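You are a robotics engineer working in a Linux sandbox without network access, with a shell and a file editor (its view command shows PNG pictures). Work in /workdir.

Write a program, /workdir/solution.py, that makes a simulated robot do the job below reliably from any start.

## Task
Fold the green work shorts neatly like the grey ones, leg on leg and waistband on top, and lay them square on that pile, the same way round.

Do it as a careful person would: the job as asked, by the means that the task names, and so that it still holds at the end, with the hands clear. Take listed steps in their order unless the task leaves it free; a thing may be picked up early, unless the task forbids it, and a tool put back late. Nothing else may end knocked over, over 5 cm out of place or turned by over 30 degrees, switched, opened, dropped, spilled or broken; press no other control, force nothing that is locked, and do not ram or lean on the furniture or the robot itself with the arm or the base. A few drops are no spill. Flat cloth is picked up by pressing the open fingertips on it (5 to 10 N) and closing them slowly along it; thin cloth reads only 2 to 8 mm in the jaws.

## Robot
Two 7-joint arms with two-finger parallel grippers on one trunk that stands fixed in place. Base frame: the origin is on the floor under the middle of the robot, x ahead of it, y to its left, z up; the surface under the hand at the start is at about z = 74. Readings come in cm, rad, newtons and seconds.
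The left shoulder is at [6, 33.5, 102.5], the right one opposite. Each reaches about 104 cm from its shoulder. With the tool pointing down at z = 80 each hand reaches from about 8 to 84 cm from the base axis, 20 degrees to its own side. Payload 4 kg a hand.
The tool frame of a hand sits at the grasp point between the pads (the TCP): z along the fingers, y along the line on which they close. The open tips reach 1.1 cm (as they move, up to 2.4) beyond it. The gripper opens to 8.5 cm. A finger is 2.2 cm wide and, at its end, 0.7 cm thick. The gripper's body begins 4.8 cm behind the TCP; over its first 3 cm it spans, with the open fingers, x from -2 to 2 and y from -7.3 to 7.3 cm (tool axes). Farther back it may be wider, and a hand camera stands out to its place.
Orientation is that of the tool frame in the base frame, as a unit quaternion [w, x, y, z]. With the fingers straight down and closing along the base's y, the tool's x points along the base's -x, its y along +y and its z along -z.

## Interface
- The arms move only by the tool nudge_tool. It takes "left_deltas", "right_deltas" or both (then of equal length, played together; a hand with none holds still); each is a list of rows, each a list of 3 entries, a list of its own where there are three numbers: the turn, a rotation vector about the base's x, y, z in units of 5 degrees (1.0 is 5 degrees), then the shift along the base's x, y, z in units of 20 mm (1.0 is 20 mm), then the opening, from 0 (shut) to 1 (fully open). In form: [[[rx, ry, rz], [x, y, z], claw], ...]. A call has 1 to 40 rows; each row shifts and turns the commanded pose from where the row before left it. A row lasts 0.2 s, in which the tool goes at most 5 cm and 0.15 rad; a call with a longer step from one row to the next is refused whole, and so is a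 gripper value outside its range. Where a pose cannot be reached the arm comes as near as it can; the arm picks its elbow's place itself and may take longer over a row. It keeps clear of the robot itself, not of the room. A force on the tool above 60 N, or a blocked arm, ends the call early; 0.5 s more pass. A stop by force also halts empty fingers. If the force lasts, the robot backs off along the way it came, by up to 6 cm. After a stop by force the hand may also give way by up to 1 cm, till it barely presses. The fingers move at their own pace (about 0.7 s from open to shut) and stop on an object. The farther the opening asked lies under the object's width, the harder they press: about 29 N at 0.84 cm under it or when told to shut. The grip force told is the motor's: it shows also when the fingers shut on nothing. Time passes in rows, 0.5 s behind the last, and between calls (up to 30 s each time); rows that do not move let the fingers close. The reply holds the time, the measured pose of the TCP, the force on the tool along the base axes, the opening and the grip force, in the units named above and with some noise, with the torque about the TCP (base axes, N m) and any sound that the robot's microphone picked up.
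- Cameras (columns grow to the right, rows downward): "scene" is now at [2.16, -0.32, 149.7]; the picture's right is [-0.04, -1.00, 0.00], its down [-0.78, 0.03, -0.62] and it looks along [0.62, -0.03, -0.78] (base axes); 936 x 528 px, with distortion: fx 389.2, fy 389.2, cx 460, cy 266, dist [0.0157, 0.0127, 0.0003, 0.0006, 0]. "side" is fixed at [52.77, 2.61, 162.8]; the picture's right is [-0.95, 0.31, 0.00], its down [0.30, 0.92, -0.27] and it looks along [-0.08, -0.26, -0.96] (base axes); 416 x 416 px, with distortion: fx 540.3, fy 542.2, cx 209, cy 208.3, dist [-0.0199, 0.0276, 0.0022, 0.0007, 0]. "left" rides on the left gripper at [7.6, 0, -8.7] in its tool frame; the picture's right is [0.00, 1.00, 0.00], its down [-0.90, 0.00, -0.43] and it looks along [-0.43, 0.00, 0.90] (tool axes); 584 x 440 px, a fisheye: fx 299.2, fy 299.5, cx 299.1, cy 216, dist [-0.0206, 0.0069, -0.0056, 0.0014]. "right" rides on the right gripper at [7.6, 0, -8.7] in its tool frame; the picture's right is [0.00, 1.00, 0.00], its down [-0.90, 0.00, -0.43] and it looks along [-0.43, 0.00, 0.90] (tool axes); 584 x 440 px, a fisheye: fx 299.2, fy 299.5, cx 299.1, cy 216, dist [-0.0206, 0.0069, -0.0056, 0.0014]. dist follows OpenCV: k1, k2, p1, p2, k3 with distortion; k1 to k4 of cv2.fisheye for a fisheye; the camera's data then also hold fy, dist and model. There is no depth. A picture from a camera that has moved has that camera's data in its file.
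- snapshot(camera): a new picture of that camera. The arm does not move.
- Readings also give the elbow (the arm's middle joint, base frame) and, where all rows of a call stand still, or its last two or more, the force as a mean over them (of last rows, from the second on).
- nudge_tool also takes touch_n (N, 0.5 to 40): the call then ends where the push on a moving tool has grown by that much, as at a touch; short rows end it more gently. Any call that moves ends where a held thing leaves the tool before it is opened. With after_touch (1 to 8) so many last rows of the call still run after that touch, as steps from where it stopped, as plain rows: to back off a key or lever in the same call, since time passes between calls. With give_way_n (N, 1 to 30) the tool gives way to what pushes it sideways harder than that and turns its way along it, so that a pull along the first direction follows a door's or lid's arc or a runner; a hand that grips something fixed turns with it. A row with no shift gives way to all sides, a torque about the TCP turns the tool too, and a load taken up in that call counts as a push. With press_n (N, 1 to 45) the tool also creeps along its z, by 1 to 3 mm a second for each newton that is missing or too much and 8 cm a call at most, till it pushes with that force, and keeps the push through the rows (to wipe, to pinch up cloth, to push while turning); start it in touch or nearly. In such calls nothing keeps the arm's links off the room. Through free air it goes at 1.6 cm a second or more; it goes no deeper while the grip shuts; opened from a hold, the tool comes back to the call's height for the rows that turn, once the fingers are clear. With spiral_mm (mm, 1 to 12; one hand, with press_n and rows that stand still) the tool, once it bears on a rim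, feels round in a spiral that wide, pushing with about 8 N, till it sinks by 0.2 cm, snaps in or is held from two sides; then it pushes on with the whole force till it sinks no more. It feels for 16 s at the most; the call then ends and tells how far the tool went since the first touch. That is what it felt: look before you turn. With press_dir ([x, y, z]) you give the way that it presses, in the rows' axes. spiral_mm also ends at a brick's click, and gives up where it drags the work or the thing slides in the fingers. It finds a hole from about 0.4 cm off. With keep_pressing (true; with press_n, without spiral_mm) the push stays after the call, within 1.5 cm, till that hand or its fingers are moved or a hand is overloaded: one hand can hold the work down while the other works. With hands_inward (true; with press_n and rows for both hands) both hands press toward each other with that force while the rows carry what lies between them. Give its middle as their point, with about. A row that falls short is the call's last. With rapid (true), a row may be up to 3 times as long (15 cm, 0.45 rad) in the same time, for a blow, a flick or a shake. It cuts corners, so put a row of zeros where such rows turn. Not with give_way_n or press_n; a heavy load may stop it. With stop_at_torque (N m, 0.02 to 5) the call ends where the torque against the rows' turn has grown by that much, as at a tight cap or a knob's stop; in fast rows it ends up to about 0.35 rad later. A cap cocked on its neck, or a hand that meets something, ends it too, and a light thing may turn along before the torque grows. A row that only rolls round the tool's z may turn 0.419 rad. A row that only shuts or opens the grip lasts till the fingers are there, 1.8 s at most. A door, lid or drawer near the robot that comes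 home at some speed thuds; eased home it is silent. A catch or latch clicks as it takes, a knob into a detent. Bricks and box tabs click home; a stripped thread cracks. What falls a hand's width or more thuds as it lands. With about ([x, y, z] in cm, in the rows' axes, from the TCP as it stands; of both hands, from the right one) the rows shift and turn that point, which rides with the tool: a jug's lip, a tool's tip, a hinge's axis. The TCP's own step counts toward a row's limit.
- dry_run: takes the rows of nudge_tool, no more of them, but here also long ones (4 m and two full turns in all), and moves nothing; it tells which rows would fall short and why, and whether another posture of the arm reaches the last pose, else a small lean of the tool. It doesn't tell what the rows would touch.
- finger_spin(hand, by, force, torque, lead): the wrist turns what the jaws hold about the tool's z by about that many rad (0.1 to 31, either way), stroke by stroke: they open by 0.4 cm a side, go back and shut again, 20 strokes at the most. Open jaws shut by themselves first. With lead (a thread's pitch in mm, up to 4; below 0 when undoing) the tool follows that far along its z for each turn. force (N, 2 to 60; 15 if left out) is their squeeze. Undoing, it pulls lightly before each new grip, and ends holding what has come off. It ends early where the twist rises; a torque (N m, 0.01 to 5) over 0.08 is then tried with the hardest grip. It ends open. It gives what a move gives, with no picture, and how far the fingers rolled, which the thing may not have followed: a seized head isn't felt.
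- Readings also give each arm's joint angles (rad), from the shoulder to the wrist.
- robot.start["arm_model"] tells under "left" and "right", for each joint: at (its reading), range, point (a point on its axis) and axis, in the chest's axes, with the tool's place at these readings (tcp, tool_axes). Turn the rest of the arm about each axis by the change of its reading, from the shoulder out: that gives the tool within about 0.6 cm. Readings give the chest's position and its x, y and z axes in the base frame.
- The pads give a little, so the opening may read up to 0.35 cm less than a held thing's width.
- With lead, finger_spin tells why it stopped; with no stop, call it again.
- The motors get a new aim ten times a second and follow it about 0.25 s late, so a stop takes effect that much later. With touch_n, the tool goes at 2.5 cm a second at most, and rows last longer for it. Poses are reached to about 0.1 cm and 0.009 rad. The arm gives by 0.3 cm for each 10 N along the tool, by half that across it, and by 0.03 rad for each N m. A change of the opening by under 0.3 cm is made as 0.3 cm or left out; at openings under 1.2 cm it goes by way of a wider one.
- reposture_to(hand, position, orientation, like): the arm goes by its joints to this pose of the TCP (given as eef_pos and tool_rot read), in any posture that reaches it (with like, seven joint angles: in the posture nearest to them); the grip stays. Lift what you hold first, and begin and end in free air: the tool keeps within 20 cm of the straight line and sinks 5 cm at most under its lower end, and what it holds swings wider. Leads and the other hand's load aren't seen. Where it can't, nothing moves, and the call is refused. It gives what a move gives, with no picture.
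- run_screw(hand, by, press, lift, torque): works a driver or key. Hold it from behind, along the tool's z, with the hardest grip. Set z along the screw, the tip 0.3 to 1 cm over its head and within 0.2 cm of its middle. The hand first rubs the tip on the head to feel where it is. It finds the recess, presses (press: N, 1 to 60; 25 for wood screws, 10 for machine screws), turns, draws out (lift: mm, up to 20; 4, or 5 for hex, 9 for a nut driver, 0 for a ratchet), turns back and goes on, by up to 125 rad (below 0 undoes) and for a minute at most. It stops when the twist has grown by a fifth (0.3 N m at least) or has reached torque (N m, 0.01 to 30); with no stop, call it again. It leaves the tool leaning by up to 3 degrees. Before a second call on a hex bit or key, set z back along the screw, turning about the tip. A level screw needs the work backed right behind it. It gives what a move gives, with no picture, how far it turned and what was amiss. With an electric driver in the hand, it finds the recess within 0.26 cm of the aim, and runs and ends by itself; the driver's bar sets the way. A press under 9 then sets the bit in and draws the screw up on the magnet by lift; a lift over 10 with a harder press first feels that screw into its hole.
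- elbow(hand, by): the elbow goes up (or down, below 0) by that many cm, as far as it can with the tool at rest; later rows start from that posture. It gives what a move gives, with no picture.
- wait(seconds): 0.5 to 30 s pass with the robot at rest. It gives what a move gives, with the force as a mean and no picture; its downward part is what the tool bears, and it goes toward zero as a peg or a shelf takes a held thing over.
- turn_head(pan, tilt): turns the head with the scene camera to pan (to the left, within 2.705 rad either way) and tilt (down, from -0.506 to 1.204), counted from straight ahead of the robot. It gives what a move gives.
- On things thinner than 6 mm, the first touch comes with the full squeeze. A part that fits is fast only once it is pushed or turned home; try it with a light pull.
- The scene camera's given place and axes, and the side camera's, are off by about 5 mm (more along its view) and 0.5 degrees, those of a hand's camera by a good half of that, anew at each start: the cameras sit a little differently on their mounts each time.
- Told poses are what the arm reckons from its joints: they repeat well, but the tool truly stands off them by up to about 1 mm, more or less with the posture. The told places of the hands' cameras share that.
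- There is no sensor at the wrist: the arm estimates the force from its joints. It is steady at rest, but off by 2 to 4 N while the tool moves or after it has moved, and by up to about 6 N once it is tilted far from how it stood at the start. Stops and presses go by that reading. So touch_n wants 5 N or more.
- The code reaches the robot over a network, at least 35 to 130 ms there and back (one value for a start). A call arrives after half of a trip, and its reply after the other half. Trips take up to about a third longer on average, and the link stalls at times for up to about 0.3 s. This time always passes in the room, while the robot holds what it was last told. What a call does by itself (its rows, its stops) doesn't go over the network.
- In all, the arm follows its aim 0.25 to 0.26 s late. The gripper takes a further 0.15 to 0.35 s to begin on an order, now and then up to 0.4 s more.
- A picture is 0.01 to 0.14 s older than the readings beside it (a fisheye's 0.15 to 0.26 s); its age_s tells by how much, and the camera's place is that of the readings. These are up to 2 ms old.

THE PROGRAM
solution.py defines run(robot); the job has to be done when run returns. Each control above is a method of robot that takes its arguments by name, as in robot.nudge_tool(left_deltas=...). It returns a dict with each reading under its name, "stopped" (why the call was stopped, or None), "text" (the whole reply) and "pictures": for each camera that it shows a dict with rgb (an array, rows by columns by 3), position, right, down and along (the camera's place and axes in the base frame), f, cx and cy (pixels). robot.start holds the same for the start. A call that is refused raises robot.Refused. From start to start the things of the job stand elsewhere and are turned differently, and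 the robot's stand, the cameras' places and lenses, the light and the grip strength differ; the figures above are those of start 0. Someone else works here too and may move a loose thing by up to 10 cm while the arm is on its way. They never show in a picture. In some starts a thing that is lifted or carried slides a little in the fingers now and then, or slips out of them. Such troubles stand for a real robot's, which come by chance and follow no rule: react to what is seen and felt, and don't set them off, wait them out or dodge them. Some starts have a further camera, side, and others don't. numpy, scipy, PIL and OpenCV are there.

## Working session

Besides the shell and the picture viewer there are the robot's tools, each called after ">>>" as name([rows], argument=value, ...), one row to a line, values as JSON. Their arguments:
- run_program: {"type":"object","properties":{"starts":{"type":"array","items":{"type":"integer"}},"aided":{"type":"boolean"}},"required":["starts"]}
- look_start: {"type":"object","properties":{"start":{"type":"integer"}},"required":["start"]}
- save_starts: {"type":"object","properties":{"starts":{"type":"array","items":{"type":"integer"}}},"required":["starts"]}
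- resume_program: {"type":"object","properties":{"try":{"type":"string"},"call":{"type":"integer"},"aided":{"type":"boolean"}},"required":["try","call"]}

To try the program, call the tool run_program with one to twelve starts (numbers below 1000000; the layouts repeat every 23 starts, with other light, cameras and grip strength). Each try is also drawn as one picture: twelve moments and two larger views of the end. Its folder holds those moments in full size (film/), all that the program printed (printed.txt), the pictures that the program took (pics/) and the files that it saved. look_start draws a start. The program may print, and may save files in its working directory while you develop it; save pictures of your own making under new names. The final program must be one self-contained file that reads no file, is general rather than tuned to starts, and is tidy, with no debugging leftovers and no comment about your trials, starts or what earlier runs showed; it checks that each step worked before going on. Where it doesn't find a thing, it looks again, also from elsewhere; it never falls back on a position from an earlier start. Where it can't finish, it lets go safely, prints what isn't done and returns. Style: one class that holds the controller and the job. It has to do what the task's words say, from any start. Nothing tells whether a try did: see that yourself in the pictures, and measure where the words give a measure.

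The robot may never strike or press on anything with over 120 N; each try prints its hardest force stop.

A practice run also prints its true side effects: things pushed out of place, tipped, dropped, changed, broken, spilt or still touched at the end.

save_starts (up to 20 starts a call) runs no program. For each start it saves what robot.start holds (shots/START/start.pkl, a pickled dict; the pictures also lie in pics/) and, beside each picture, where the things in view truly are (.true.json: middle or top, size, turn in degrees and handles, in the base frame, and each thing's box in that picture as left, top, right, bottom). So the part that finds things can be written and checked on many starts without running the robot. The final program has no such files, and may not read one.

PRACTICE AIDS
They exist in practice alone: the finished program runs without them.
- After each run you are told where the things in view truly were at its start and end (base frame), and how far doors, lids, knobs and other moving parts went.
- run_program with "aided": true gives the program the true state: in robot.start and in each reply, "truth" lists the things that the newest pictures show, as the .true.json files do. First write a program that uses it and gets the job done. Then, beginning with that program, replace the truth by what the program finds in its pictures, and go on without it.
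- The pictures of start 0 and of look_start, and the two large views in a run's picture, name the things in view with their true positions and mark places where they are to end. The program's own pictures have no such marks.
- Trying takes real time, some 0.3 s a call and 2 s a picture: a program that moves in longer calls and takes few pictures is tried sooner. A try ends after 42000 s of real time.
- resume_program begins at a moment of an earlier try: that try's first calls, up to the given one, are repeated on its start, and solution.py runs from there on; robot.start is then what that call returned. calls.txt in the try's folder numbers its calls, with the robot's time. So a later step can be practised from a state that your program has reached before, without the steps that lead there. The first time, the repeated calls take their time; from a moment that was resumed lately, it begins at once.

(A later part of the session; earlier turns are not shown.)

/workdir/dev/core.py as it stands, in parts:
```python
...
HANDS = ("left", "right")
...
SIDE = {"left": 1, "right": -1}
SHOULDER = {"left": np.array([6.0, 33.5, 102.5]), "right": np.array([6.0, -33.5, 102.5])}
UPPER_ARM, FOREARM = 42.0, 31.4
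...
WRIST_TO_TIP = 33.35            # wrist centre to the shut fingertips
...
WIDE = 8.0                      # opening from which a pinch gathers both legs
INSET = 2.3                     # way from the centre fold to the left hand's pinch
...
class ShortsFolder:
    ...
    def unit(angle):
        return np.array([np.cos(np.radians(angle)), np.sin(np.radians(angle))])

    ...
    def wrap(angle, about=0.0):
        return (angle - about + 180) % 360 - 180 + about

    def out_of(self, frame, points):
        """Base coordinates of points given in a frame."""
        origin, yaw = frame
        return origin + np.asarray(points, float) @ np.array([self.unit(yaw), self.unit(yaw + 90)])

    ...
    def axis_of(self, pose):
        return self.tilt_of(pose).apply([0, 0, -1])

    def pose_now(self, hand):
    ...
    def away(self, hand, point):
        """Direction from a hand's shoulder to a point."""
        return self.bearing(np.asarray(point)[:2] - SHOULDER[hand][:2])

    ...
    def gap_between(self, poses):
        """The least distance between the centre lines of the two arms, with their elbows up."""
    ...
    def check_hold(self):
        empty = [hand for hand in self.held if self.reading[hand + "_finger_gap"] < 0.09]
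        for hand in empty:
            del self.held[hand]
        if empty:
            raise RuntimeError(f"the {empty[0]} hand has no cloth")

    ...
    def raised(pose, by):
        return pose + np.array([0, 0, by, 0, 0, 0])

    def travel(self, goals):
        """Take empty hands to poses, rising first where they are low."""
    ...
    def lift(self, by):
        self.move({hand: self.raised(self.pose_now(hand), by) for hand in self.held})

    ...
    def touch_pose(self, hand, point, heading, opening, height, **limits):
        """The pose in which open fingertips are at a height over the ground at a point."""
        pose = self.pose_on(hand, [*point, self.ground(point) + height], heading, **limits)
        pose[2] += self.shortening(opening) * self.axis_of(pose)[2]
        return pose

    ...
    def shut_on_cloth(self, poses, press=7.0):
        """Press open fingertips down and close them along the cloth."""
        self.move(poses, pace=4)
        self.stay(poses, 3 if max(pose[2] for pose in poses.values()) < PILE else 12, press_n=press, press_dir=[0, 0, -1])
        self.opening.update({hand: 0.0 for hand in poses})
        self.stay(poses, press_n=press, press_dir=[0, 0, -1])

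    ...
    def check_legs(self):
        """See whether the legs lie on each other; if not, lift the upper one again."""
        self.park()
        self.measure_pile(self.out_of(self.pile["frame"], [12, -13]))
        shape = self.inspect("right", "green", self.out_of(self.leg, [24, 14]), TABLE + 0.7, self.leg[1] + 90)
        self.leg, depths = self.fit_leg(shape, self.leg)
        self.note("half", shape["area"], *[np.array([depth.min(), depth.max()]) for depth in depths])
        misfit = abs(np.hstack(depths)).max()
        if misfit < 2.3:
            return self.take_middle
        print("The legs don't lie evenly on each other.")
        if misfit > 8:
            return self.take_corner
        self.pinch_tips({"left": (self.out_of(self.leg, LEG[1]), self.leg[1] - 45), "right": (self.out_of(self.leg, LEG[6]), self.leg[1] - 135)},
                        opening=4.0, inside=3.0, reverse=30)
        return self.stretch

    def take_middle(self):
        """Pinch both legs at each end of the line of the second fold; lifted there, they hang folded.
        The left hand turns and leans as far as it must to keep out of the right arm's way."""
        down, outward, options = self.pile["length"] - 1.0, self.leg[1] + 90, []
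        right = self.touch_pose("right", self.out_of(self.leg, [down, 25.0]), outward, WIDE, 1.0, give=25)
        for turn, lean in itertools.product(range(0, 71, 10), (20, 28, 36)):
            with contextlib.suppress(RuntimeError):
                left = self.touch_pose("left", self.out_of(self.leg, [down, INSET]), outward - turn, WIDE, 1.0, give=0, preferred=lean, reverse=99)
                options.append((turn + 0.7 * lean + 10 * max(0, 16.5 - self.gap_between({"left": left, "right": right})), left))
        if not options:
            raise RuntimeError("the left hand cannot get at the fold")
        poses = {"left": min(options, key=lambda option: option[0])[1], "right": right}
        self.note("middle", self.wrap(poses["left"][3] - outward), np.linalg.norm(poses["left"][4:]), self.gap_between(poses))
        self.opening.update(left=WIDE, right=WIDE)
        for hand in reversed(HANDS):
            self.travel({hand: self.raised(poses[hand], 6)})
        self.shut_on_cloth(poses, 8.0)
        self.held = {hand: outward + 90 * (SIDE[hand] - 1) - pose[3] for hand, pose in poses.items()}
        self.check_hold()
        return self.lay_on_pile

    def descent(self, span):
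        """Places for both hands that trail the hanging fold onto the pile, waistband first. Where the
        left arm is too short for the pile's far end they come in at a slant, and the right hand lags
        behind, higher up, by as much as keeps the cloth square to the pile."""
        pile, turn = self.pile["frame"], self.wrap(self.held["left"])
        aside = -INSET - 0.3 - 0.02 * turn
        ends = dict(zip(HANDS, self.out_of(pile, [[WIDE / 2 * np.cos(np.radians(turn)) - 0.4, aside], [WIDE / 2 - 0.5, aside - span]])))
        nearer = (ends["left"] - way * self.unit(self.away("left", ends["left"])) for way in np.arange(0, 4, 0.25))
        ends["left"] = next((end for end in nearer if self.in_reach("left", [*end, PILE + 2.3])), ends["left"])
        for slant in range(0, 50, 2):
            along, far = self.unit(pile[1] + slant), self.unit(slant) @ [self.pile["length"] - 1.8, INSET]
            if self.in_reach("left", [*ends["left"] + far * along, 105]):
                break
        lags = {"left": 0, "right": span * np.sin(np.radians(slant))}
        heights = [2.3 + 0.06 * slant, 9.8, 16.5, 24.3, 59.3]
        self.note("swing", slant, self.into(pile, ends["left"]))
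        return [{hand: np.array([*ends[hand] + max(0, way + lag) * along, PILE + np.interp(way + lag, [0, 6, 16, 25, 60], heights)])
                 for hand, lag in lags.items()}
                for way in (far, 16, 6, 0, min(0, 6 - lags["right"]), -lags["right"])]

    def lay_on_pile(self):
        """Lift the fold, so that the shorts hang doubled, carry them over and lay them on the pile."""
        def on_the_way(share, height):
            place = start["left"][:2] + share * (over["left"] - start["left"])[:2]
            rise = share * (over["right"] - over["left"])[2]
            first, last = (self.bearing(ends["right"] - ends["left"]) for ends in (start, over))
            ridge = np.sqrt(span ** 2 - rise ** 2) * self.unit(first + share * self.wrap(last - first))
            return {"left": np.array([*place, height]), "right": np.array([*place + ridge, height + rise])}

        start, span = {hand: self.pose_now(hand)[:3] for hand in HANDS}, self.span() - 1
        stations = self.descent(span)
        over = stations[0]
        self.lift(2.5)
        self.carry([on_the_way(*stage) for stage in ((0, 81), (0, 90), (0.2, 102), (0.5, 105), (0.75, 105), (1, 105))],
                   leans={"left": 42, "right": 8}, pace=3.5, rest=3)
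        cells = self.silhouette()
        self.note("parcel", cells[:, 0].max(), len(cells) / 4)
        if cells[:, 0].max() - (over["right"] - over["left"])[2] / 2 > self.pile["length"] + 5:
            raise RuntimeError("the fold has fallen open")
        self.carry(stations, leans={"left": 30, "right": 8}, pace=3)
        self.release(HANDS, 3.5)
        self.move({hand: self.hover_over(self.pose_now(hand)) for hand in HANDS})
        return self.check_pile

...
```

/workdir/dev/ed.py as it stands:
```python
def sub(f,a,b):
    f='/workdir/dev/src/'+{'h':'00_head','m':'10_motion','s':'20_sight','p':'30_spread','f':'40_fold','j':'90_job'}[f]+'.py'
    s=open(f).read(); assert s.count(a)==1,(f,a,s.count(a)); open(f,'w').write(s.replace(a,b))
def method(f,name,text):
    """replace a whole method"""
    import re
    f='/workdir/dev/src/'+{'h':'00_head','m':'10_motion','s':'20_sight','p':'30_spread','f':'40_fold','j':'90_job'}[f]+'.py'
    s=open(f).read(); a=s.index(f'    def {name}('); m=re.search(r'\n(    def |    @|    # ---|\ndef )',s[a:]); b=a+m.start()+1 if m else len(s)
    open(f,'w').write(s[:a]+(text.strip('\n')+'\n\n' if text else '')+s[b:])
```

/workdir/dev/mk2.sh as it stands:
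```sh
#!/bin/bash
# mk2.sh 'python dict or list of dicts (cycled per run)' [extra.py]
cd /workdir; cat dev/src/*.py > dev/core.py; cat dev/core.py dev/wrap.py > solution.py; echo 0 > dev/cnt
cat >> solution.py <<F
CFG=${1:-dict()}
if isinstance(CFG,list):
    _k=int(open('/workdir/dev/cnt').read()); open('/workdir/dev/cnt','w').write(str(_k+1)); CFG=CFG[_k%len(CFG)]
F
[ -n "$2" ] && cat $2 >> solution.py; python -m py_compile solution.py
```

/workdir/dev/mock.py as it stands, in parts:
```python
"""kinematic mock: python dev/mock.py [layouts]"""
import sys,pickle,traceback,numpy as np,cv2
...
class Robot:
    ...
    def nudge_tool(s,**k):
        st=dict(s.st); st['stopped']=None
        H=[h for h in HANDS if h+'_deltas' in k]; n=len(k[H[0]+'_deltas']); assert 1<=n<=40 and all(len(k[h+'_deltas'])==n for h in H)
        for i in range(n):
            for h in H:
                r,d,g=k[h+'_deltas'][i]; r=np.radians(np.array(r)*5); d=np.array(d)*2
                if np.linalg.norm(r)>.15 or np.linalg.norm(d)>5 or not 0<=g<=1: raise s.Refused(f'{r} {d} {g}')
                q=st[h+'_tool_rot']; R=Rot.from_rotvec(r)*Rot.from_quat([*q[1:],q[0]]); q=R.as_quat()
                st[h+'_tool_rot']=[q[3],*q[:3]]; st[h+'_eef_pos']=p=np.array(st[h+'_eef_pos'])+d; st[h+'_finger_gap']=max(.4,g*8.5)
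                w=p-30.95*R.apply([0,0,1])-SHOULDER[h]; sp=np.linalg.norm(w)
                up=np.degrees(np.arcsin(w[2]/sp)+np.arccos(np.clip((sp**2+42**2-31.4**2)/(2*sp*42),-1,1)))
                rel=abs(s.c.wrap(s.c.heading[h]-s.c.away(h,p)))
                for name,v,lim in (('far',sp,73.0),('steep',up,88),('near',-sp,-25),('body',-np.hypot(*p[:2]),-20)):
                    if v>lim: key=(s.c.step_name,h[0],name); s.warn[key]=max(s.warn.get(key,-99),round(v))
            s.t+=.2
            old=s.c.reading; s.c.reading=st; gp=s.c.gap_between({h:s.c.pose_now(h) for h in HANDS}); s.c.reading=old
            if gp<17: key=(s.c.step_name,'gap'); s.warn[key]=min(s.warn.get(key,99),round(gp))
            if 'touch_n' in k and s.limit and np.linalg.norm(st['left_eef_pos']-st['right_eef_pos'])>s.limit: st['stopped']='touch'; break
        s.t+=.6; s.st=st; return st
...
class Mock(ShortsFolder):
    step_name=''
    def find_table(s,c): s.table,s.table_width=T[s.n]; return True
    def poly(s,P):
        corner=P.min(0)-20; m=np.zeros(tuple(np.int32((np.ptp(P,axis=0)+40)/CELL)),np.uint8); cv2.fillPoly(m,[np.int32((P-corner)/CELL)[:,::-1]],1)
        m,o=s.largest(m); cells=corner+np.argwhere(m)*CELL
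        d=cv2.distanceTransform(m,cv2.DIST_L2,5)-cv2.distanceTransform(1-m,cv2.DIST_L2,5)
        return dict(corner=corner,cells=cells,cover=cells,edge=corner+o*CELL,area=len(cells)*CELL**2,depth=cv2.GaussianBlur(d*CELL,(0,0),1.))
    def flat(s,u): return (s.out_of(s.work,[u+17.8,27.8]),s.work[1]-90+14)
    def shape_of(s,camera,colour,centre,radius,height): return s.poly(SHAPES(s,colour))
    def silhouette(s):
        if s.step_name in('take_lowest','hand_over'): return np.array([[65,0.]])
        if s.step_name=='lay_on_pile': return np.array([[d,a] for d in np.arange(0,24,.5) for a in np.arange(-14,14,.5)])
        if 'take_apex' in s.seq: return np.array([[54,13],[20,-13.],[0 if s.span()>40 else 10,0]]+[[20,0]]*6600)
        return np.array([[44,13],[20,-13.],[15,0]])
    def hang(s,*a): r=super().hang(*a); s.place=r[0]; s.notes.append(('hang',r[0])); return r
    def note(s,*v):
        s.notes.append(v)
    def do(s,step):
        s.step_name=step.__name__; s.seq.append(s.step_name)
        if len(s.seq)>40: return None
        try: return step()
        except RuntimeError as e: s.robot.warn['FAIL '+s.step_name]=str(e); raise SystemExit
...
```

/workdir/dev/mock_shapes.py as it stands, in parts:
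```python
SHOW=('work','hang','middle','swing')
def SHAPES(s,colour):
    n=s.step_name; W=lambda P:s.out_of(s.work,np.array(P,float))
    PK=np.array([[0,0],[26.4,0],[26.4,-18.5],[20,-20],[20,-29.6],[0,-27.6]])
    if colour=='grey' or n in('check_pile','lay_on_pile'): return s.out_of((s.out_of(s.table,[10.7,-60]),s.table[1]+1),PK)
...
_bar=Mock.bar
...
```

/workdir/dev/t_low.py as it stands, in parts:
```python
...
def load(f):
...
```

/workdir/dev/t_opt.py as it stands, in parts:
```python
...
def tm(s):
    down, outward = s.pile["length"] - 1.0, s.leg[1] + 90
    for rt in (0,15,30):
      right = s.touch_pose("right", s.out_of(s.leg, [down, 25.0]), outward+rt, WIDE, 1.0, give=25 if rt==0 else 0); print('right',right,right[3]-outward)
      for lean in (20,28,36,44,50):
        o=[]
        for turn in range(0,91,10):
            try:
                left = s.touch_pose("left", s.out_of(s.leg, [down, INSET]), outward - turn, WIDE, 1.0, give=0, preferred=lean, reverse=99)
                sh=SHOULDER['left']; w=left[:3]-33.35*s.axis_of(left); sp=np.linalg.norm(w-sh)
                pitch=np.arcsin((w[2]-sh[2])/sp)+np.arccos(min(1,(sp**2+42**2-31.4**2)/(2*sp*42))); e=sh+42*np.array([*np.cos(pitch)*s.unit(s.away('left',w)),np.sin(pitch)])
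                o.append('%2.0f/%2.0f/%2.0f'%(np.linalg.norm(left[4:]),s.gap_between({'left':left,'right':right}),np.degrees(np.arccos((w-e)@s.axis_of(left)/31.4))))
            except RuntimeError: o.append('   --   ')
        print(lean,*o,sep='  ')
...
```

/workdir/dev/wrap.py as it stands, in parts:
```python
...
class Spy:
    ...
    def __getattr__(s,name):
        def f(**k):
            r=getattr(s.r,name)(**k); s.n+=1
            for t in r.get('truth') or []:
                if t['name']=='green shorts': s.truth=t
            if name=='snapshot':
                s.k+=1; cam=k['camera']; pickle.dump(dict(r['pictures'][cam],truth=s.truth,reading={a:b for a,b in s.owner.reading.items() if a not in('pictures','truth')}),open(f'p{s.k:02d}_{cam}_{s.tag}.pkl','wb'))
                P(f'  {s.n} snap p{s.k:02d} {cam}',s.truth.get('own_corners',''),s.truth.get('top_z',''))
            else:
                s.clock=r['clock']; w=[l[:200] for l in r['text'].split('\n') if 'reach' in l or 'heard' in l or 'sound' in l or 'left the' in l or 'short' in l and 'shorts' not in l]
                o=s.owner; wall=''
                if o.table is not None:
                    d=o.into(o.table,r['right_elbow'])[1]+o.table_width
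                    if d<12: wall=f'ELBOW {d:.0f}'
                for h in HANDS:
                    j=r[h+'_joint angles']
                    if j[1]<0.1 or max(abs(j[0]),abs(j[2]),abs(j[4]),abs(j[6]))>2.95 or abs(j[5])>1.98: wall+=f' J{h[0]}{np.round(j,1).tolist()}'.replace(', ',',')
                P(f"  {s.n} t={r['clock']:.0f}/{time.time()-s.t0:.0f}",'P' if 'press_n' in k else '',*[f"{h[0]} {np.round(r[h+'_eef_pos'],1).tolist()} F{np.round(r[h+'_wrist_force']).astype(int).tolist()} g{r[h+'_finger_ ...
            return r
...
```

```bash
cd /workdir; cat > dev/press.py <<'E'
import pickle,glob,sys,re,numpy as np
for d in sorted(g for a in sys.argv[1:] for g in glob.glob('runs/'+a)):
    last=None
    for f in sorted(glob.glob(d+'/ck*.pkl'),key=lambda c:int(re.findall(r'ck(\d+)',c)[0])):
        n,st=pickle.load(open(f,'rb')); r=st['reading']; L=[l for l in r.get('text','').split('\n') if 'leant' in l or 'hardest' in l]
        if L and L!=last: print(f,n,L,r['left_elbow'],r['right_elbow'])
        last=L
E
python dev/press.py '057*' '06*'; cat runs/064_start2/calls.txt | sed -n 110,118p | cut -c1-200; tail -5 runs/064_start3/printed.txt; python - <<'E'
import pickle,glob,re,collections
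C=collections.Counter()
for f in glob.glob('runs/064*/ck*.pkl'):
    for l in pickle.load(open(f,'rb'))[1]['reading'].get('text','').split('\n'): C[re.sub(r'-?[\d.]+','#',l)[:110]]+=1
for k,v in C.most_common(): print(v,k)
print(pickle.load(open('shots/0/start.pkl','rb'))['arm_model']['left'])
print(pickle.load(open(f,'rb'))[1]['reading'].keys())
E
```

```text
runs/057_start5/ck4.pkl survey ['stops so far: 1, the hardest at 60 N'] [14.5, 36.29, 143.61] [35.89, -24.3, 130.81]
runs/057_start5/ck7.pkl survey ['stops so far: 2, the hardest at 60 N'] [14.4, 36.19, 143.6] [36.4, -24.1, 130.19]
runs/057_start5/ck10.pkl survey ['stops so far: 3, the hardest at 60 N'] [14.29, 36.2, 143.62] [36.68, -23.8, 129.8]
runs/064_start2/ck117.pkl take_lowest ['the left forearm leant on something, up to 161 N', 'hardest press of base, trunk or arm so far: 109 N', 'stops so far: 1, the hardest at 205 N'] [3.28, -5.59, 119.11] [39.4, -27.9, 127.6]
runs/064_start2/ck120.pkl recover ['hardest press of base, trunk or arm so far: 109 N', 'stops so far: 1, the hardest at 205 N'] [29.4, 5.71, 124.3] [39.49, -27.91, 127.49]
110 237.9 s nudge_tool
111 238.1 s snapshot
112 240.9 s nudge_tool
113 246.3 s nudge_tool
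114 248.2 s nudge_tool
115 249.5 s nudge_tool
116 252.7 s nudge_tool
117 253.4 s nudge_tool
118 255.8 s nudge_tool
The lower leg doesn't lie flat.
The lower leg doesn't lie flat.
The lower leg doesn't lie flat.
250 clock: #
250 left_eef_pos: [#, #, #]
250 left_tool_rot: [#, #, #, #]
250 left_wrist_force: [#, #, #]
250 left_moment: [#, #, #]
250 left_finger_gap: #
250 left_grip_force: #
250 left_joint angles: [#, #, #, #, #, #, #]
250 left_elbow: [#, #, #]
250 right_eef_pos: [#, #, #]
250 right_tool_rot: [#, #, #, #]
250 right_wrist_force: [#, #, #]
250 right_moment: [#, #, #]
250 right_finger_gap: #
250 right_grip_force: #
250 right_joint angles: [#, #, #, #, #, #, #]
250 right_elbow: [#, #, #]
250 chest position: [#, #, #]
250 chest axes: [[#, #, #], [#, #, #], [#, #, #]]
250 head pan, tilt: [#, #]
182 right joints allow a turn about the tool's z of: [#, #]
158 left joints allow a turn about the tool's z of: [#, #]
53 left_mean force: [#, #, #]
53 right_mean force: [#, #, #]
14 stops so far: #
5 hardest press of base, trunk or arm so far: # N
5 stops so far: #, the hardest at # N
2 left hand out of reach, approached as far as the arm can: row # (row #: the arm would meet the other arm; shor
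1 stopped in row # (right hand): the arm was blocked; the commanded pose is now the measured one
1 stopped in row # (left hand): the held thing left the tool; the commanded pose is now the measured one
1 the left forearm leant on something, up to # N
1 stopped in row # (left hand): the force on the tool passed its limit at # N (the readings are from after the s
{'at': [0.01623, 0.35657, -0.66008, 1.45543, 0.21782, 1.40516, 2.46057], 'range': [[-3.05433, 3.05433], [-2.19911, 2.19911], [-3.05433, 3.05433], [0.03491, 2.53073], [-3.05433, 3.05433], [-2.04204, 2.04204], [-3.05433, 3.05433]], 'point': [[6.0, 33.0, -12.84], [6.01, 33.54, 0.0], [13.36, 34.06, 19.71], [20.33, 33.44, 39.56], [35.92, 19.99, 36.24], [44.02, 13.39, 34.48], [43.98, 13.38, 17.73]], 'axis': [[0.0, 0.0, -1.0], [0.0161, 0.9999, 0.0], [0.3491, -0.0056, 0.9371], [0.5872, 0.7806, -0.2141], [0.7656, -0.6215, -0.1662], [0.6301, 0.7765, -0.0011], [-0.0017, 0.0, -1.0]], 'slides': [False, False, False, False, False, False, False], 'tcp': [43.95, 13.38, 3.53], 'tool_axes': [[-1.0, 0.0007, 0.0017], [0.0007, 1.0, 0.0], [-0.0017, 0.0, -1.0]]}
dict_keys(['stopped', 'text', 'clock', 'left_eef_pos', 'left_tool_rot', 'left_wrist_force', 'left_moment', 'left_finger_gap', 'left_grip_force', 'left_joint angles', 'left_elbow', 'right_eef_pos', 'right_tool_rot', 'right_wrist_force', 'right_moment', 'right_finger_gap', 'right_grip_force', 'right_joint angles', 'right_elbow', "left joints allow a turn about the tool's z of", "right joints allow a turn about the tool's z of", 'chest position', 'chest axes', 'head pan, tilt', 'truth'])
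```

View /workdir/runs/064_start2/film.png

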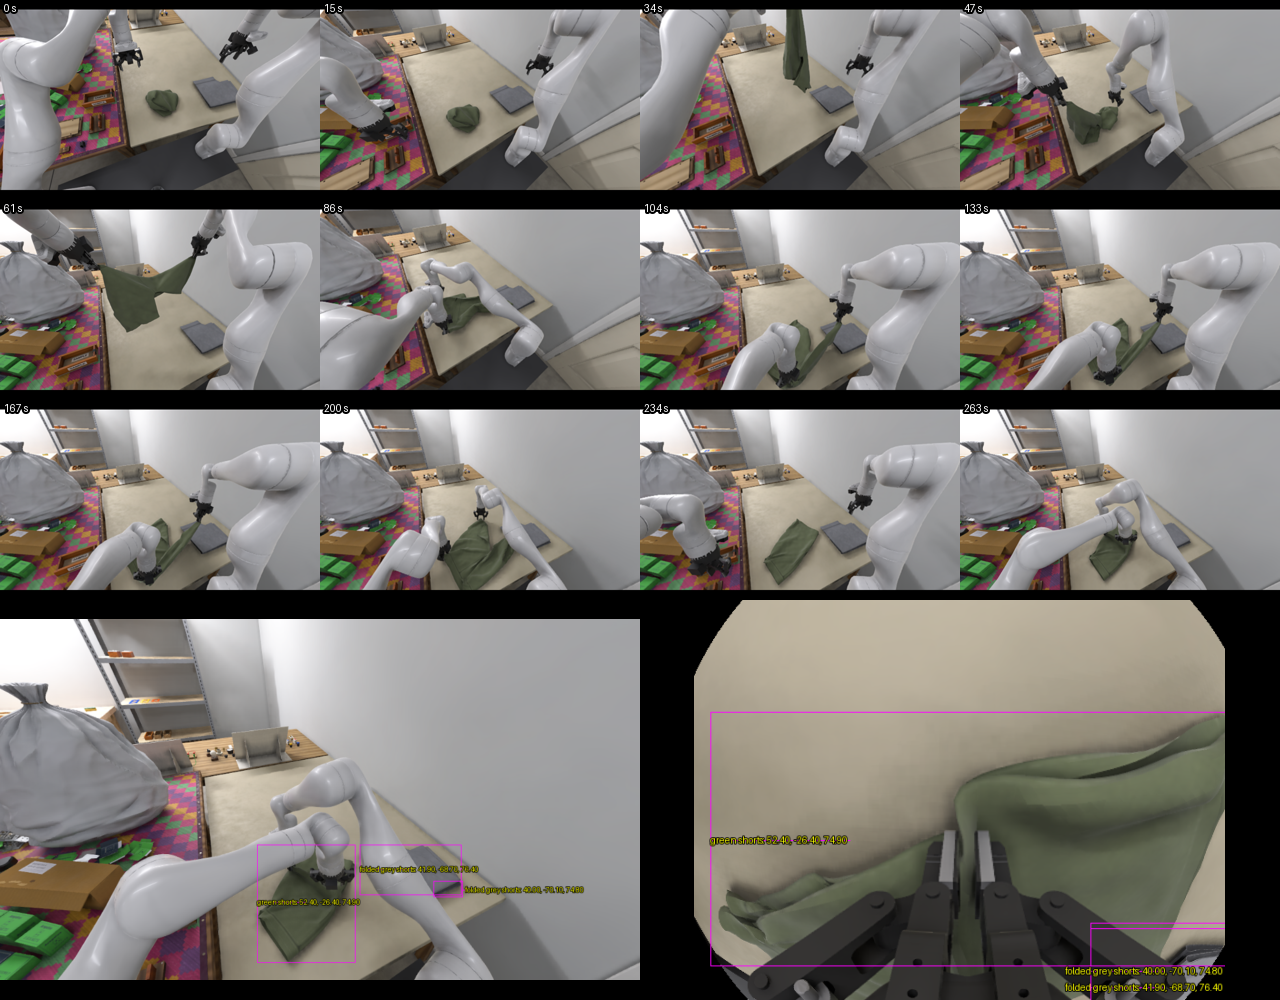

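```bash
cd /workdir; sed -i 's/for rt in (0,15,30):/for rt,rl in ((0,0),(25,25)):/; s/give=25 if rt==0 else 0)/give=25 if rt==0 else 0,preferred=rl)/; s/for lean in (20,28,36,44,50)/for lean in (0,7,14,20,28,36)/; s/range(0,91,10)/range(0,71,10)/' dev/t_opt.py; python dev/t_opt.py 0 4 9 10 18 8 | cut -c1-100
```

```text
# 0
right [70. -6. 74. 15.  0.  0.] -3.552713678800501e-15
0   0/ 7/56   0/ 7/56   0/ 7/56   0/ 7/56   0/ 7/56   0/ 7/56   0/ 7/56   0/ 7/56
7   7/ 9/51   7/ 9/48   7/ 9/47   7/10/45   7/10/44   7/10/43   7/10/43   7/10/43
14  14/10/46  14/11/42  14/12/38  14/12/35  14/13/32  14/13/30  14/14/29  14/14/30
20  20/10/45  20/11/38  20/13/33  20/14/27  20/16/23  20/16/19  20/17/18  20/17/18
28  28/10/44  28/12/37  28/15/29  28/17/22  28/19/15  28/20/ 8  28/21/ 2  28/21/ 5
36  36/11/47  36/14/39  36/16/31  36/19/25  36/21/19  36/23/16  36/23/15  36/23/15
right [70. -6. 74. 40. 19. 16.] 25.0
0   0/ 8/56   0/ 8/56   0/ 8/56   0/ 8/56   0/ 8/56   0/ 8/56   0/ 8/56   0/ 8/56
7   7/11/51   7/11/48   7/11/47   7/12/45   7/12/44   7/12/43   7/12/43   7/12/43
14  14/13/46  14/14/42  14/15/38  14/15/35  14/16/32  14/16/30  14/16/29  14/16/30
20  20/16/45  20/17/38  20/18/33  20/18/27  20/19/23  20/19/19  20/19/18  20/19/18
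28  28/18/44  28/20/37  28/21/29  28/21/22  28/21/15  28/21/ 8  28/21/ 2  28/20/ 5
36  36/17/47  36/20/39  36/21/31  36/21/25  36/21/19  36/21/16  36/21/15  36/21/15
# 4
right [70. 10. 74. 18. 11.  4.] 7.105427357601002e-15
0   0/ 6/42   0/ 6/42   0/ 6/42   0/ 6/42   0/ 6/42   0/ 6/42   0/ 6/42   0/ 6/42
7   7/ 7/36   7/ 8/34   7/ 8/33   7/ 9/31   7/ 9/30   7/ 9/30   7/ 9/30   7/ 9/31
14  14/ 9/31  14/10/27  14/11/24  14/12/21  14/13/18  14/13/17  14/13/17  14/13/19
20  20/11/30  20/12/24  20/14/19  20/15/14  20/16/ 9  20/16/ 6  20/17/ 6  20/17/10
28  28/13/32  28/15/25  28/17/20  28/18/16  28/20/13  28/21/11  28/21/11  28/21/13
36  36/14/37  36/17/32  36/19/29  36/21/28  36/22/28  36/22/29  36/22/29  36/22/28
right [70. 10. 74. 43. 18. 17.] 25.000000000000007
0   0/ 9/42   0/ 9/42   0/ 9/42   0/ 9/42   0/ 9/42   0/ 9/42   0/ 9/42   0/ 9/42
7   7/10/36   7/11/34   7/11/33   7/12/31   7/12/30   7/12/30   7/12/30   7/12/31
14  14/12/31  14/13/27  14/14/24  14/15/21  14/16/18  14/16/17  14/16/17  14/17/19
20  20/15/30  20/16/24  20/17/19  20/18/14  20/19/ 9  20/19/ 6  20/20/ 6  20/19/10
28  28/17/32  28/19/25  28/21/20  28/21/16  28/21/13  28/21/11  28/21/11  28/20/13
36  36/19/37  36/21/32  36/21/29  36/21/28  36/21/28  36/21/29  36/21/29  36/21/28
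# 9
right [67. -1. 74. 22.  0.  0.] -1.0658141036401503e-14
0   0/ 7/51   0/ 7/51   0/ 7/51   0/ 7/51   0/ 7/51   0/ 7/51   0/ 7/51   0/ 7/51
7   7/ 8/47   7/ 8/45   7/ 9/43   7/ 9/42   7/ 9/40   7/ 9/39   7/ 9/38   7/ 9/38
14  14/ 9/45  14/10/41  14/11/37  14/12/33  14/12/30  14/12/27  14/13/26  14/13/25
20  20/ 9/45  20/10/39  20/12/33  20/13/27  20/14/22  20/15/18  20/16/14  20/16/14
28  28/ 9/47  28/11/39  28/13/32  28/15/25  28/17/18  28/19/12  28/20/ 6  28/21/ 3
36  36/10/50  36/12/42  36/15/35  36/17/29  36/20/24  36/22/21  36/23/19  36/23/19
right [67. -1. 74. 47. 17. 18.] 24.999999999999986
0   0/ 8/51   0/ 8/51   0/ 8/51   0/ 8/51   0/ 8/51   0/ 8/51   0/ 8/51   0/ 8/51
7   7/10/47   7/11/45   7/11/43   7/11/42   7/12/40   7/12/39   7/12/38   7/12/38
14  14/13/45  14/14/41  14/14/37  14/15/33  14/15/30  14/15/27  14/16/26  14/16/25
20  20/16/45  20/16/39  20/17/33  20/18/27  20/18/22  20/19/18  20/19/14  20/19/14
28  28/17/47  28/18/39  28/20/32  28/21/25  28/21/18  28/21/12  28/21/ 6  28/20/ 3
36  36/16/50  36/18/42  36/21/35  36/21/29  36/21/24  36/21/21  36/21/19  36/21/19
# 10
right [ 68. -14.  74.  21.   0.   0.] -7.105427357601002e-15
0   0/10/72   0/10/72   0/10/72   0/10/72   0/10/72   0/10/72   0/10/72   0/10/72
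7   7/12/68   7/12/65   7/12/62   7/12/60   7/12/58   7/12/57   7/12/56   7/12/55
14  14/10/65  14/11/60  14/11/55  14/12/51  14/12/47  14/13/44  14/14/42  14/14/40
20  20/ 9/64  20/10/57  20/11/50  20/12/44  20/13/38  20/14/34  20/16/30  20/17/28
28  28/ 9/65  28/10/56  28/11/47  28/13/38  28/14/30  28/16/23  28/18/17  28/20/12
36  36/ 9/67  36/10/56  36/12/46  36/14/37  36/16/28  36/19/19  36/21/12  36/23/ 6
right [ 68. -14.  74.  46.  17.  18.] 24.999999999999993
0   0/ 8/72   0/ 8/72   0/ 8/72   0/ 8/72   0/ 8/72   0/ 8/72   0/ 8/72   0/ 8/72
7   7/10/68   7/11/65   7/11/62   7/11/60   7/11/58   7/11/57   7/11/56   7/11/55
14  14/13/65  14/14/60  14/14/55  14/15/51  14/15/47  14/15/44  14/15/42  14/15/40
20  20/16/64  20/16/57  20/17/50  20/18/44  20/18/38  20/18/34  20/18/30  20/18/28
28  28/14/65  28/15/56  28/16/47  28/18/38  28/20/30  28/21/23  28/21/17  28/20/12
36  36/13/67  36/14/56  36/16/46  36/18/37  36/21/28  36/21/19  36/21/12  36/21/ 6
# 18
right [69. 26. 75. 38. 23. 18.] -1.4210854715202004e-14
0   0/ 2/39   0/ 2/39   0/ 2/39   0/ 2/39   0/ 2/39   0/ 2/39   0/ 2/39   0/ 2/39
7   7/ 1/35   7/ 2/33   7/ 3/31   7/ 3/29   7/ 4/28   7/ 4/27   7/ 5/27   7/ 5/27
14  14/ 2/33  14/ 3/29  14/ 5/25  14/ 6/21  14/ 7/18  14/ 7/15  14/ 8/14  14/ 8/14
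20  20/ 4/33  20/ 5/27  20/ 7/22  20/ 8/17  20/ 9/12  20/10/ 7  20/11/ 3  20/11/ 4
28  28/ 5/36  28/ 7/30  28/ 9/25  28/11/20  28/13/17  28/14/15  28/15/14  28/15/14
36  36/ 7/42  36/ 9/36  36/12/32  36/14/30  36/16/30  36/18/31  36/19/32  36/18/32
right [69. 26. 75. 63. 14. 28.] 24.999999999999986
0   0/ 8/39   0/ 8/39   0/ 8/39   0/ 8/39   0/ 8/39   0/ 8/39   0/ 8/39   0/ 8/39
7   7/ 7/35   7/ 8/33   7/ 9/31   7/ 9/29   7/10/28   7/10/27   7/11/27   7/11/27
14  14/ 8/33  14/ 9/29  14/10/25  14/11/21  14/13/18  14/13/15  14/14/14  14/14/14
20  20/ 8/33  20/10/27  20/12/22  20/13/17  20/15/12  20/16/ 7  20/17/ 3  20/17/ 4
28  28/10/36  28/12/30  28/14/25  28/16/20  28/18/17  28/19/15  28/20/14  28/19/14
36  36/11/42  36/14/36  36/16/32  36/19/30  36/20/30  36/20/31  36/20/32  36/20/32
# 8
right [ 62. -35.  74.  14.   0.   0.] -1.2434497875801753e-14
0     --        --     44/ 8/71  34/ 9/59  27/11/56  23/12/55  21/13/55  20/14/54
7     --        --     44/ 8/71  34/ 9/59  27/11/56  23/12/55  21/13/55  20/14/54
14     --        --     44/ 8/71  34/ 9/59  27/11/56  23/12/55  21/13/55  20/14/54
20     --        --     44/ 8/71  34/ 9/59  27/11/56  23/12/55  21/13/55  20/14/54
28     --        --     44/ 8/71  34/ 9/59  28/10/54  28/12/45  28/14/39  28/16/34
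36     --        --     44/ 8/71  36/ 9/57  36/10/45  36/13/34  36/15/25  36/18/18
right [ 62. -35.  74.  39.  19.  16.] 25.000000000000014
0     --        --     44/ 9/71  34/11/59  27/13/56  23/15/55  21/16/55  20/18/54
7     --        --     44/ 9/71  34/11/59  27/13/56  23/15/55  21/16/55  20/18/54
14     --        --     44/ 9/71  34/11/59  27/13/56  23/15/55  21/16/55  20/18/54
20     --        --     44/ 9/71  34/11/59  27/13/56  23/15/55  21/16/55  20/18/54
28     --        --     44/ 9/71  34/11/59  28/13/54  28/15/45  28/17/39  28/19/34
36     --        --     44/ 9/71  36/11/57  36/12/45  36/15/34  36/18/25  36/20/18
```

```bash
cd /workdir/dev; cat > z.py <<'E'
from ed import *
method('m','gap_between','''
    def skeleton(self, hand, pose):
        """Points along the middle of an arm with its elbow up, and the bend of its wrist."""
        shoulder, axis = SHOULDER[hand], self.axis_of(pose)
        wrist = pose[:3] - WRIST_TO_TIP * axis
        span = np.linalg.norm(wrist - shoulder)
        pitch = (np.arcsin((wrist[2] - shoulder[2]) / span)
                 + np.arccos(min(1, (span ** 2 + UPPER_ARM ** 2 - FOREARM ** 2) / (2 * span * UPPER_ARM))))
        elbow = shoulder + UPPER_ARM * np.array([*np.cos(pitch) * self.unit(self.away(hand, wrist)), np.sin(pitch)])
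        return (np.vstack([np.linspace(a, b, 12) for a, b in ((shoulder, elbow), (elbow, wrist), (wrist, pose[:3]))]),
                np.degrees(np.arccos(min(1, axis @ (wrist - elbow) / FOREARM))))
''')
method('f','take_middle','''
    def take_middle(self):
        """Pinch both legs at each end of the line of the second fold; lifted there, they hang folded.
        The hands turn and lean as far as they must to keep the arms apart, but keep the wrists bent,
        since a straight wrist makes the elbow swing."""
        def cost(pair):
            (left_cost, left_arm, _), (right_cost, right_arm, _) = pair
            return left_cost + right_cost + 12 * max(0, 17 - np.linalg.norm(left_arm[:, None] - right_arm, axis=2).min())

        outward, options = self.leg[1] + 90, {hand: [] for hand in HANDS}
        points = dict(zip(HANDS, self.out_of(self.leg, [[self.pile["length"] - 1, out] for out in (INSET, 25)])))
        for hand, turn, lean in itertools.product(HANDS, range(0, 71, 10), (0, 14, 20, 26, 32)):
            with contextlib.suppress(RuntimeError):
                pose = self.touch_pose(hand, points[hand], outward - turn * SIDE[hand], WIDE, 1.0, give=0, preferred=lean, reverse=99)
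                arm, bend = self.skeleton(hand, pose)
                options[hand].append((turn ** 2 / 30 + 0.5 * np.linalg.norm(pose[4:]) + 4 * max(0, 30 - bend), arm, pose))
        if not all(options.values()):
            raise RuntimeError("the hands cannot get at the fold")
        poses = {hand: pose for hand, (*_, pose) in zip(HANDS, min(itertools.product(*options.values()), key=cost))}
        self.note("middle", *[np.array([self.wrap(p[3] - outward), np.linalg.norm(p[4:]), self.skeleton(h, p)[1]]) for h, p in poses.items()])
        self.opening.update(left=WIDE, right=WIDE)
        for hand in reversed(HANDS):
            self.travel({hand: self.raised(poses[hand], 6)})
        self.shut_on_cloth(poses, 8.0)
        self.held = {hand: outward + 90 * (SIDE[hand] - 1) - pose[3] for hand, pose in poses.items()}
        self.check_hold()
        return self.lay_on_pile
''')
sub('f','''        pile, turn = self.pile["frame"], self.wrap(self.held["left"])
        aside = -INSET - 0.3 - 0.02 * turn
        ends = dict(zip(HANDS, self.out_of(pile, [[WIDE / 2 * np.cos(np.radians(turn)) - 0.4, aside], [WIDE / 2 - 0.5, aside - span]])))
''','''        pile, aside = self.pile["frame"], -INSET - 0.3 - 0.02 * self.wrap(self.held["left"])
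        ends = {hand: self.out_of(pile, [WIDE / 2 * abs(self.unit(self.held[hand])[0]) - 0.4, aside - offset])
                for hand, offset in zip(HANDS, (0, span))}
''')
sub('f','''self.lift(2.5)''','''self.lift(14)''')
sub('f','''((0, 81), (0, 90), (0.2, 102)''','''((0.2, 102)''')
E
python z.py; cd ..; python - <<'E'
s=open('dev/mock.py').read()
s=s.replace("gp=s.c.gap_between({h:s.c.pose_now(h) for h in HANDS}); s.c.reading=old","Q={h:s.c.pose_now(h) for h in HANDS}; gp=s.c.gap_between(Q); s.c.reading=old\n            for h in HANDS:\n                a,b=s.c.skeleton(h,Q[h])\n                if b<20: key=(s.c.step_name,h[0],'bend'); s.warn[key]=min(s.warn.get(key,99),round(b))")
s=s.replace("    step_name=''\n","    step_name=''\n    def gap_between(s,Q): a,b=(s.skeleton(h,Q[h])[0] for h in HANDS); return np.linalg.norm(a[:,None]-b,axis=2).min()\n")
s=s.replace("if gp<17","if gp<15")
open('dev/mock.py','w').write(s)
s=open('dev/wrap.py').read()
s=s.replace("if 'reach' in l or","if 'leant' in l or 'reach' in l or")
s=s.replace("                    j=r[h+'_joint angles']\n","                    j=r[h+'_joint angles']; e=r[h+'_elbow']\n                    if e[0]<10 and abs(e[1])<16: wall+=f' NECK{h[0]}{np.round(e).tolist()}'\n")
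open('dev/wrap.py','w').write(s)
E
bash dev/mk2.sh "dict(fails=3,until=330)"; python dev/mock.py
```

```text
0 t=138 check_pile [12, -34, 6, 53] [42, -50] [-10, 26, 37, 0, 20, 30] [0, 4, -3] take_lowest.l.bend=12 lay_on_pile.gap=13
1 t=139 check_pile [15, -35, 12, 54] [42, -50] [-10, 14, 51, 10, 14, 28] [0, 4, -3] take_lowest.l.bend=12 take_middle.gap=14 lay_on_pile.gap=12
2 t=141 check_pile [20, -36, 20, 52] [41, -48] [-10, 14, 76, 0, 0, 48] [0, 4, -3] take_lowest.l.bend=7 take_middle.gap=9 lay_on_pile.gap=7 lay_on_pile.l.bend=1
3 t=137 check_pile [12, -34, 6, 56] [42, -50] [0, 20, 38, 0, 14, 39] [0, 4, -3] take_middle.gap=15 lay_on_pile.gap=12 lay_on_pile.l.bend=19
4 t=138 check_pile [23, -34, 6, 58] [42, -50] [-10, 32, 28, 10, 12, 63] [0, 4, -3] lay_on_pile.gap=13 lay_on_pile.l.bend=14
5 t=138 check_pile [7, -32, 0, 51] [26, -50] [-10, 32, 27, 30, 51, 28] [0, 4, -3] stretch.r.bend=16 take_seam.r.bend=15 fold_legs.r.bend=19 lay_on_pile.gap=13 lay_on_pile.l.bend=19 lay_on_pile.r.bend=0
6 t=136 check_pile [9, -33, 2, 51] [42, -50] [0, 14, 26, 0, 0, 70] [0, 4, -3] take_lowest.l.bend=19 lay_on_pile.l.bend=18
7 t=137 check_pile [12, -34, 6, 56] [42, -50] [-10, 26, 37, 0, 20, 30] [0, 4, -3] take_middle.gap=15 lay_on_pile.gap=13
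8 t=142 check_pile [13, -34, 20, 43] [30, -38] [-20, 44, 71, 0, 0, 48] [26, 3, -2] take_lowest.l.bend=6 take_apex.l.bend=17 turn_over.l.bend=19 lay_again.l.bend=19 take_middle.gap=5 lay_on_pile.gap=2 lay_on_pile.l.bend=0 check_pile.l.bend=8
9 t=139 check_pile [13, -34, 6, 58] [42, -50] [-10, 26, 39, 10, 20, 29] [0, 4, -3] turn_over.l.bend=19 lay_again.l.bend=19 lay_on_pile.gap=13
10 t=140 check_pile [11, -34, 6, 52] [40, -47] [0, 14, 65, 0, 14, 34] [0, 4, -3] take_lowest.l.bend=7 take_middle.gap=10 lay_on_pile.gap=8 lay_on_pile.l.bend=0
11 t=137 check_pile [21, -34, 6, 57] [42, -50] [-10, 20, 38, 10, 14, 35] [0, 4, -3] lay_on_pile.gap=13 lay_on_pile.l.bend=20
12 t=137 check_pile [11, -33, 4, 56] [42, -50] [-10, 26, 32, 0, 14, 44] [0, 4, -3] lay_on_pile.gap=13 lay_on_pile.l.bend=20
13 t=137 check_pile [19, -34, 6, 57] [42, -50] [0, 26, 34, 10, 14, 44] [0, 4, -3] lay_on_pile.gap=13 lay_on_pile.l.bend=17
14 t=139 check_pile [22, -35, 14, 54] [42, -50] [-10, 14, 53, 10, 14, 28] [0, 4, -3] turn_over.r.steep=89 turn_over.l.bend=19 lay_again.r.steep=89 lay_again.l.bend=19 take_middle.gap=14 lay_on_pile.gap=11
15 t=136 check_pile [14, -34, 6, 55] [42, -50] [0, 26, 30, 0, 0, 69] [0, 4, -3] lay_on_pile.gap=13 lay_on_pile.l.bend=18
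16 t=137 check_pile [23, -33, 2, 59] [42, -50] [0, 32, 29, 0, 0, 72] [0, 4, -3] stretch.l.steep=90 turn_over.l.bend=19 lay_again.l.bend=19 lay_on_pile.l.bend=9 lay_on_pile.r.bend=13 lay_on_pile.r.steep=91 check_pile.r.steep=91 check_pile.l.steep=88
17 t=135 check_pile [13, -34, 6, 53] [42, -50] [0, 14, 33, 0, 0, 62] [0, 4, -3] lay_on_pile.gap=13 lay_on_pile.l.bend=18
18 t=138 check_pile [10, -33, 0, 54] [35, -50] [-20, 32, 28, 30, 33, 45] [0, 3, -3] stretch.l.steep=91 lay_on_pile.gap=14 lay_on_pile.l.bend=16
19 t=140 check_pile [14, -36, 20, 46] [35, -44] [-20, 15, 69, 0, 0, 46] [10, 3, -3] take_lowest.l.bend=7 take_middle.gap=9 lay_on_pile.gap=7 lay_on_pile.l.bend=2 check_pile.l.bend=17
20 t=139 check_pile [15, -36, 20, 49] [38, -46] [0, 14, 73, 0, 14, 30] [0, 4, -3] take_lowest.l.bend=7 take_middle.gap=10 lay_on_pile.gap=10 lay_on_pile.l.bend=1
21 t=138 check_pile [14, -35, 18, 47] [37, -46] [0, 1, 76, 0, 0, 50] [0, 4, -3] take_lowest.l.bend=6 take_middle.gap=11 lay_on_pile.gap=9 lay_on_pile.l.bend=1
22 t=140 check_pile [15, -35, 18, 49] [36, -44] [-30, 16, 66, 20, 14, 29] [10, 3, -3] survey.r.steep=103 take_lowest.l.bend=7 turn_over.l.bend=19 lay_again.l.bend=19 take_middle.gap=13 lay_on_pile.gap=12 lay_on_pile.l.bend=1 check_pile.l.bend=5
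```

```bash
cd /workdir/dev; cat > z.py <<'E'
from ed import *
sub('f','''12 * max(0, 17 - np''','''40 * max(0, 15 - np''')
sub('f','''                arm, bend = self.skeleton(hand, pose)
''','''                arm, bend = self.skeleton(hand, self.raised(pose, 5))
''')
sub('f','''4 * max(0, 30 - bend)''','''5 * max(0, 34 - bend)''')
sub('f','''self.raised(poses[hand], 6)''','''self.raised(poses[hand], 5)''')
sub('f','''self.lift(14)''','''self.lift(5)''')
sub('f','''((0.2, 102)''','''((0, 95), (0.2, 102)''')
E
python z.py; cd ..; bash dev/mk2.sh "dict(fails=3,until=330)"; python dev/mock.py | sed 's/take_lowest.l.bend=[0-9]*//; s/turn_over.l.bend=19 lay_again.l.bend=19//'
```

```text
0 t=138 check_pile [12, -34, 6, 53] [42, -50] [0, 26, 44, 0, 20, 30] [0, 4, -3]  take_middle.gap=15 lay_on_pile.l.bend=5
1 t=139 check_pile [15, -35, 12, 54] [42, -50] [-10, 14, 51, 0, 14, 28] [0, 4, -3]  take_middle.gap=14 lay_on_pile.gap=15 lay_on_pile.l.bend=8
2 t=142 check_pile [20, -36, 20, 52] [41, -48] [-30, 9, 71, 30, 14, 31] [0, 3, -3]  take_middle.gap=14 lay_on_pile.gap=15 lay_on_pile.l.bend=1
3 t=138 check_pile [12, -34, 6, 56] [42, -50] [0, 20, 38, 0, 14, 39] [0, 4, -3] take_middle.gap=15 lay_on_pile.l.bend=2
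4 t=138 check_pile [23, -34, 6, 58] [42, -50] [0, 32, 34, 10, 20, 43] [0, 4, -3] lay_on_pile.l.bend=1
5 t=139 check_pile [7, -32, 0, 51] [26, -50] [-10, 32, 27, 30, 51, 28] [0, 4, -3] stretch.r.bend=16 take_seam.r.bend=15 fold_legs.r.bend=19 lay_on_pile.l.bend=2 lay_on_pile.gap=13 lay_on_pile.r.bend=0
6 t=137 check_pile [9, -33, 2, 51] [42, -50] [0, 14, 26, 0, 0, 70] [0, 4, -3]  lay_on_pile.l.bend=0
7 t=138 check_pile [12, -34, 6, 56] [42, -50] [-10, 26, 37, 0, 20, 30] [0, 4, -3] lay_on_pile.l.bend=3
8 t=143 check_pile [13, -34, 20, 43] [30, -38] [-60, 32, 31, 10, 14, 26] [24, 1, -2]  take_apex.l.bend=17  take_middle.gap=15 lay_on_pile.gap=15 lay_on_pile.l.bend=0 check_pile.l.bend=8
9 t=140 check_pile [13, -34, 6, 58] [42, -50] [-10, 26, 39, 0, 20, 29] [0, 4, -3]  take_middle.gap=15 lay_on_pile.l.bend=3
10 t=141 check_pile [11, -34, 6, 52] [40, -47] [-30, 20, 44, 0, 14, 34] [0, 3, -3]  take_middle.gap=15 lay_on_pile.gap=15 lay_on_pile.l.bend=0
11 t=138 check_pile [21, -34, 6, 57] [42, -50] [0, 20, 44, 10, 14, 35] [0, 4, -3] lay_on_pile.l.bend=3
12 t=138 check_pile [11, -33, 4, 56] [42, -50] [0, 26, 39, 0, 20, 32] [0, 4, -3] take_middle.gap=15 lay_on_pile.l.bend=2
13 t=138 check_pile [19, -34, 6, 57] [42, -50] [0, 26, 34, 0, 14, 45] [0, 4, -3] lay_on_pile.l.bend=0
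14 t=139 check_pile [22, -35, 14, 54] [42, -50] [-10, 14, 53, 10, 14, 28] [0, 4, -3] turn_over.r.steep=89 turn_over.l.bend=19 lay_again.r.steep=89 lay_again.l.bend=19 take_middle.gap=14 lay_on_pile.gap=15 lay_on_pile.l.bend=9
15 t=136 check_pile [14, -34, 6, 55] [42, -50] [0, 26, 30, 0, 0, 69] [0, 4, -3] lay_on_pile.l.bend=1
16 t=138 check_pile [23, -33, 2, 59] [42, -50] [0, 14, 24, 0, 0, 72] [0, 4, -3] stretch.l.steep=90  lay_on_pile.l.bend=3 lay_on_pile.r.bend=13 lay_on_pile.r.steep=91 check_pile.r.steep=91 check_pile.l.steep=88
17 t=135 check_pile [13, -34, 6, 53] [42, -50] [0, 14, 33, 0, 0, 62] [0, 4, -3] lay_on_pile.l.bend=1
18 t=139 check_pile [10, -33, 0, 54] [35, -50] [-10, 32, 33, 40, 38, 48] [0, 4, -3] stretch.l.steep=91 lay_on_pile.l.bend=2
19 t=141 check_pile [14, -36, 20, 46] [35, -44] [-40, 10, 68, 20, 14, 24] [10, 3, -3]  take_middle.gap=14 lay_on_pile.gap=15 lay_on_pile.l.bend=1 check_pile.l.bend=17
20 t=139 check_pile [15, -36, 20, 49] [38, -46] [-20, 14, 61, 10, 14, 31] [0, 3, -3]  take_middle.gap=13 lay_on_pile.gap=15 lay_on_pile.l.bend=2
21 t=139 check_pile [14, -35, 18, 47] [37, -46] [-20, 14, 55, 20, 14, 26] [0, 3, -3]  take_middle.gap=15 lay_on_pile.gap=15 lay_on_pile.l.bend=1
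22 t=141 check_pile [15, -35, 18, 49] [36, -44] [-40, 13, 66, 10, 14, 26] [10, 3, -3] survey.r.steep=103   take_middle.gap=14 lay_on_pile.gap=15 lay_on_pile.l.bend=1 check_pile.l.bend=2
```

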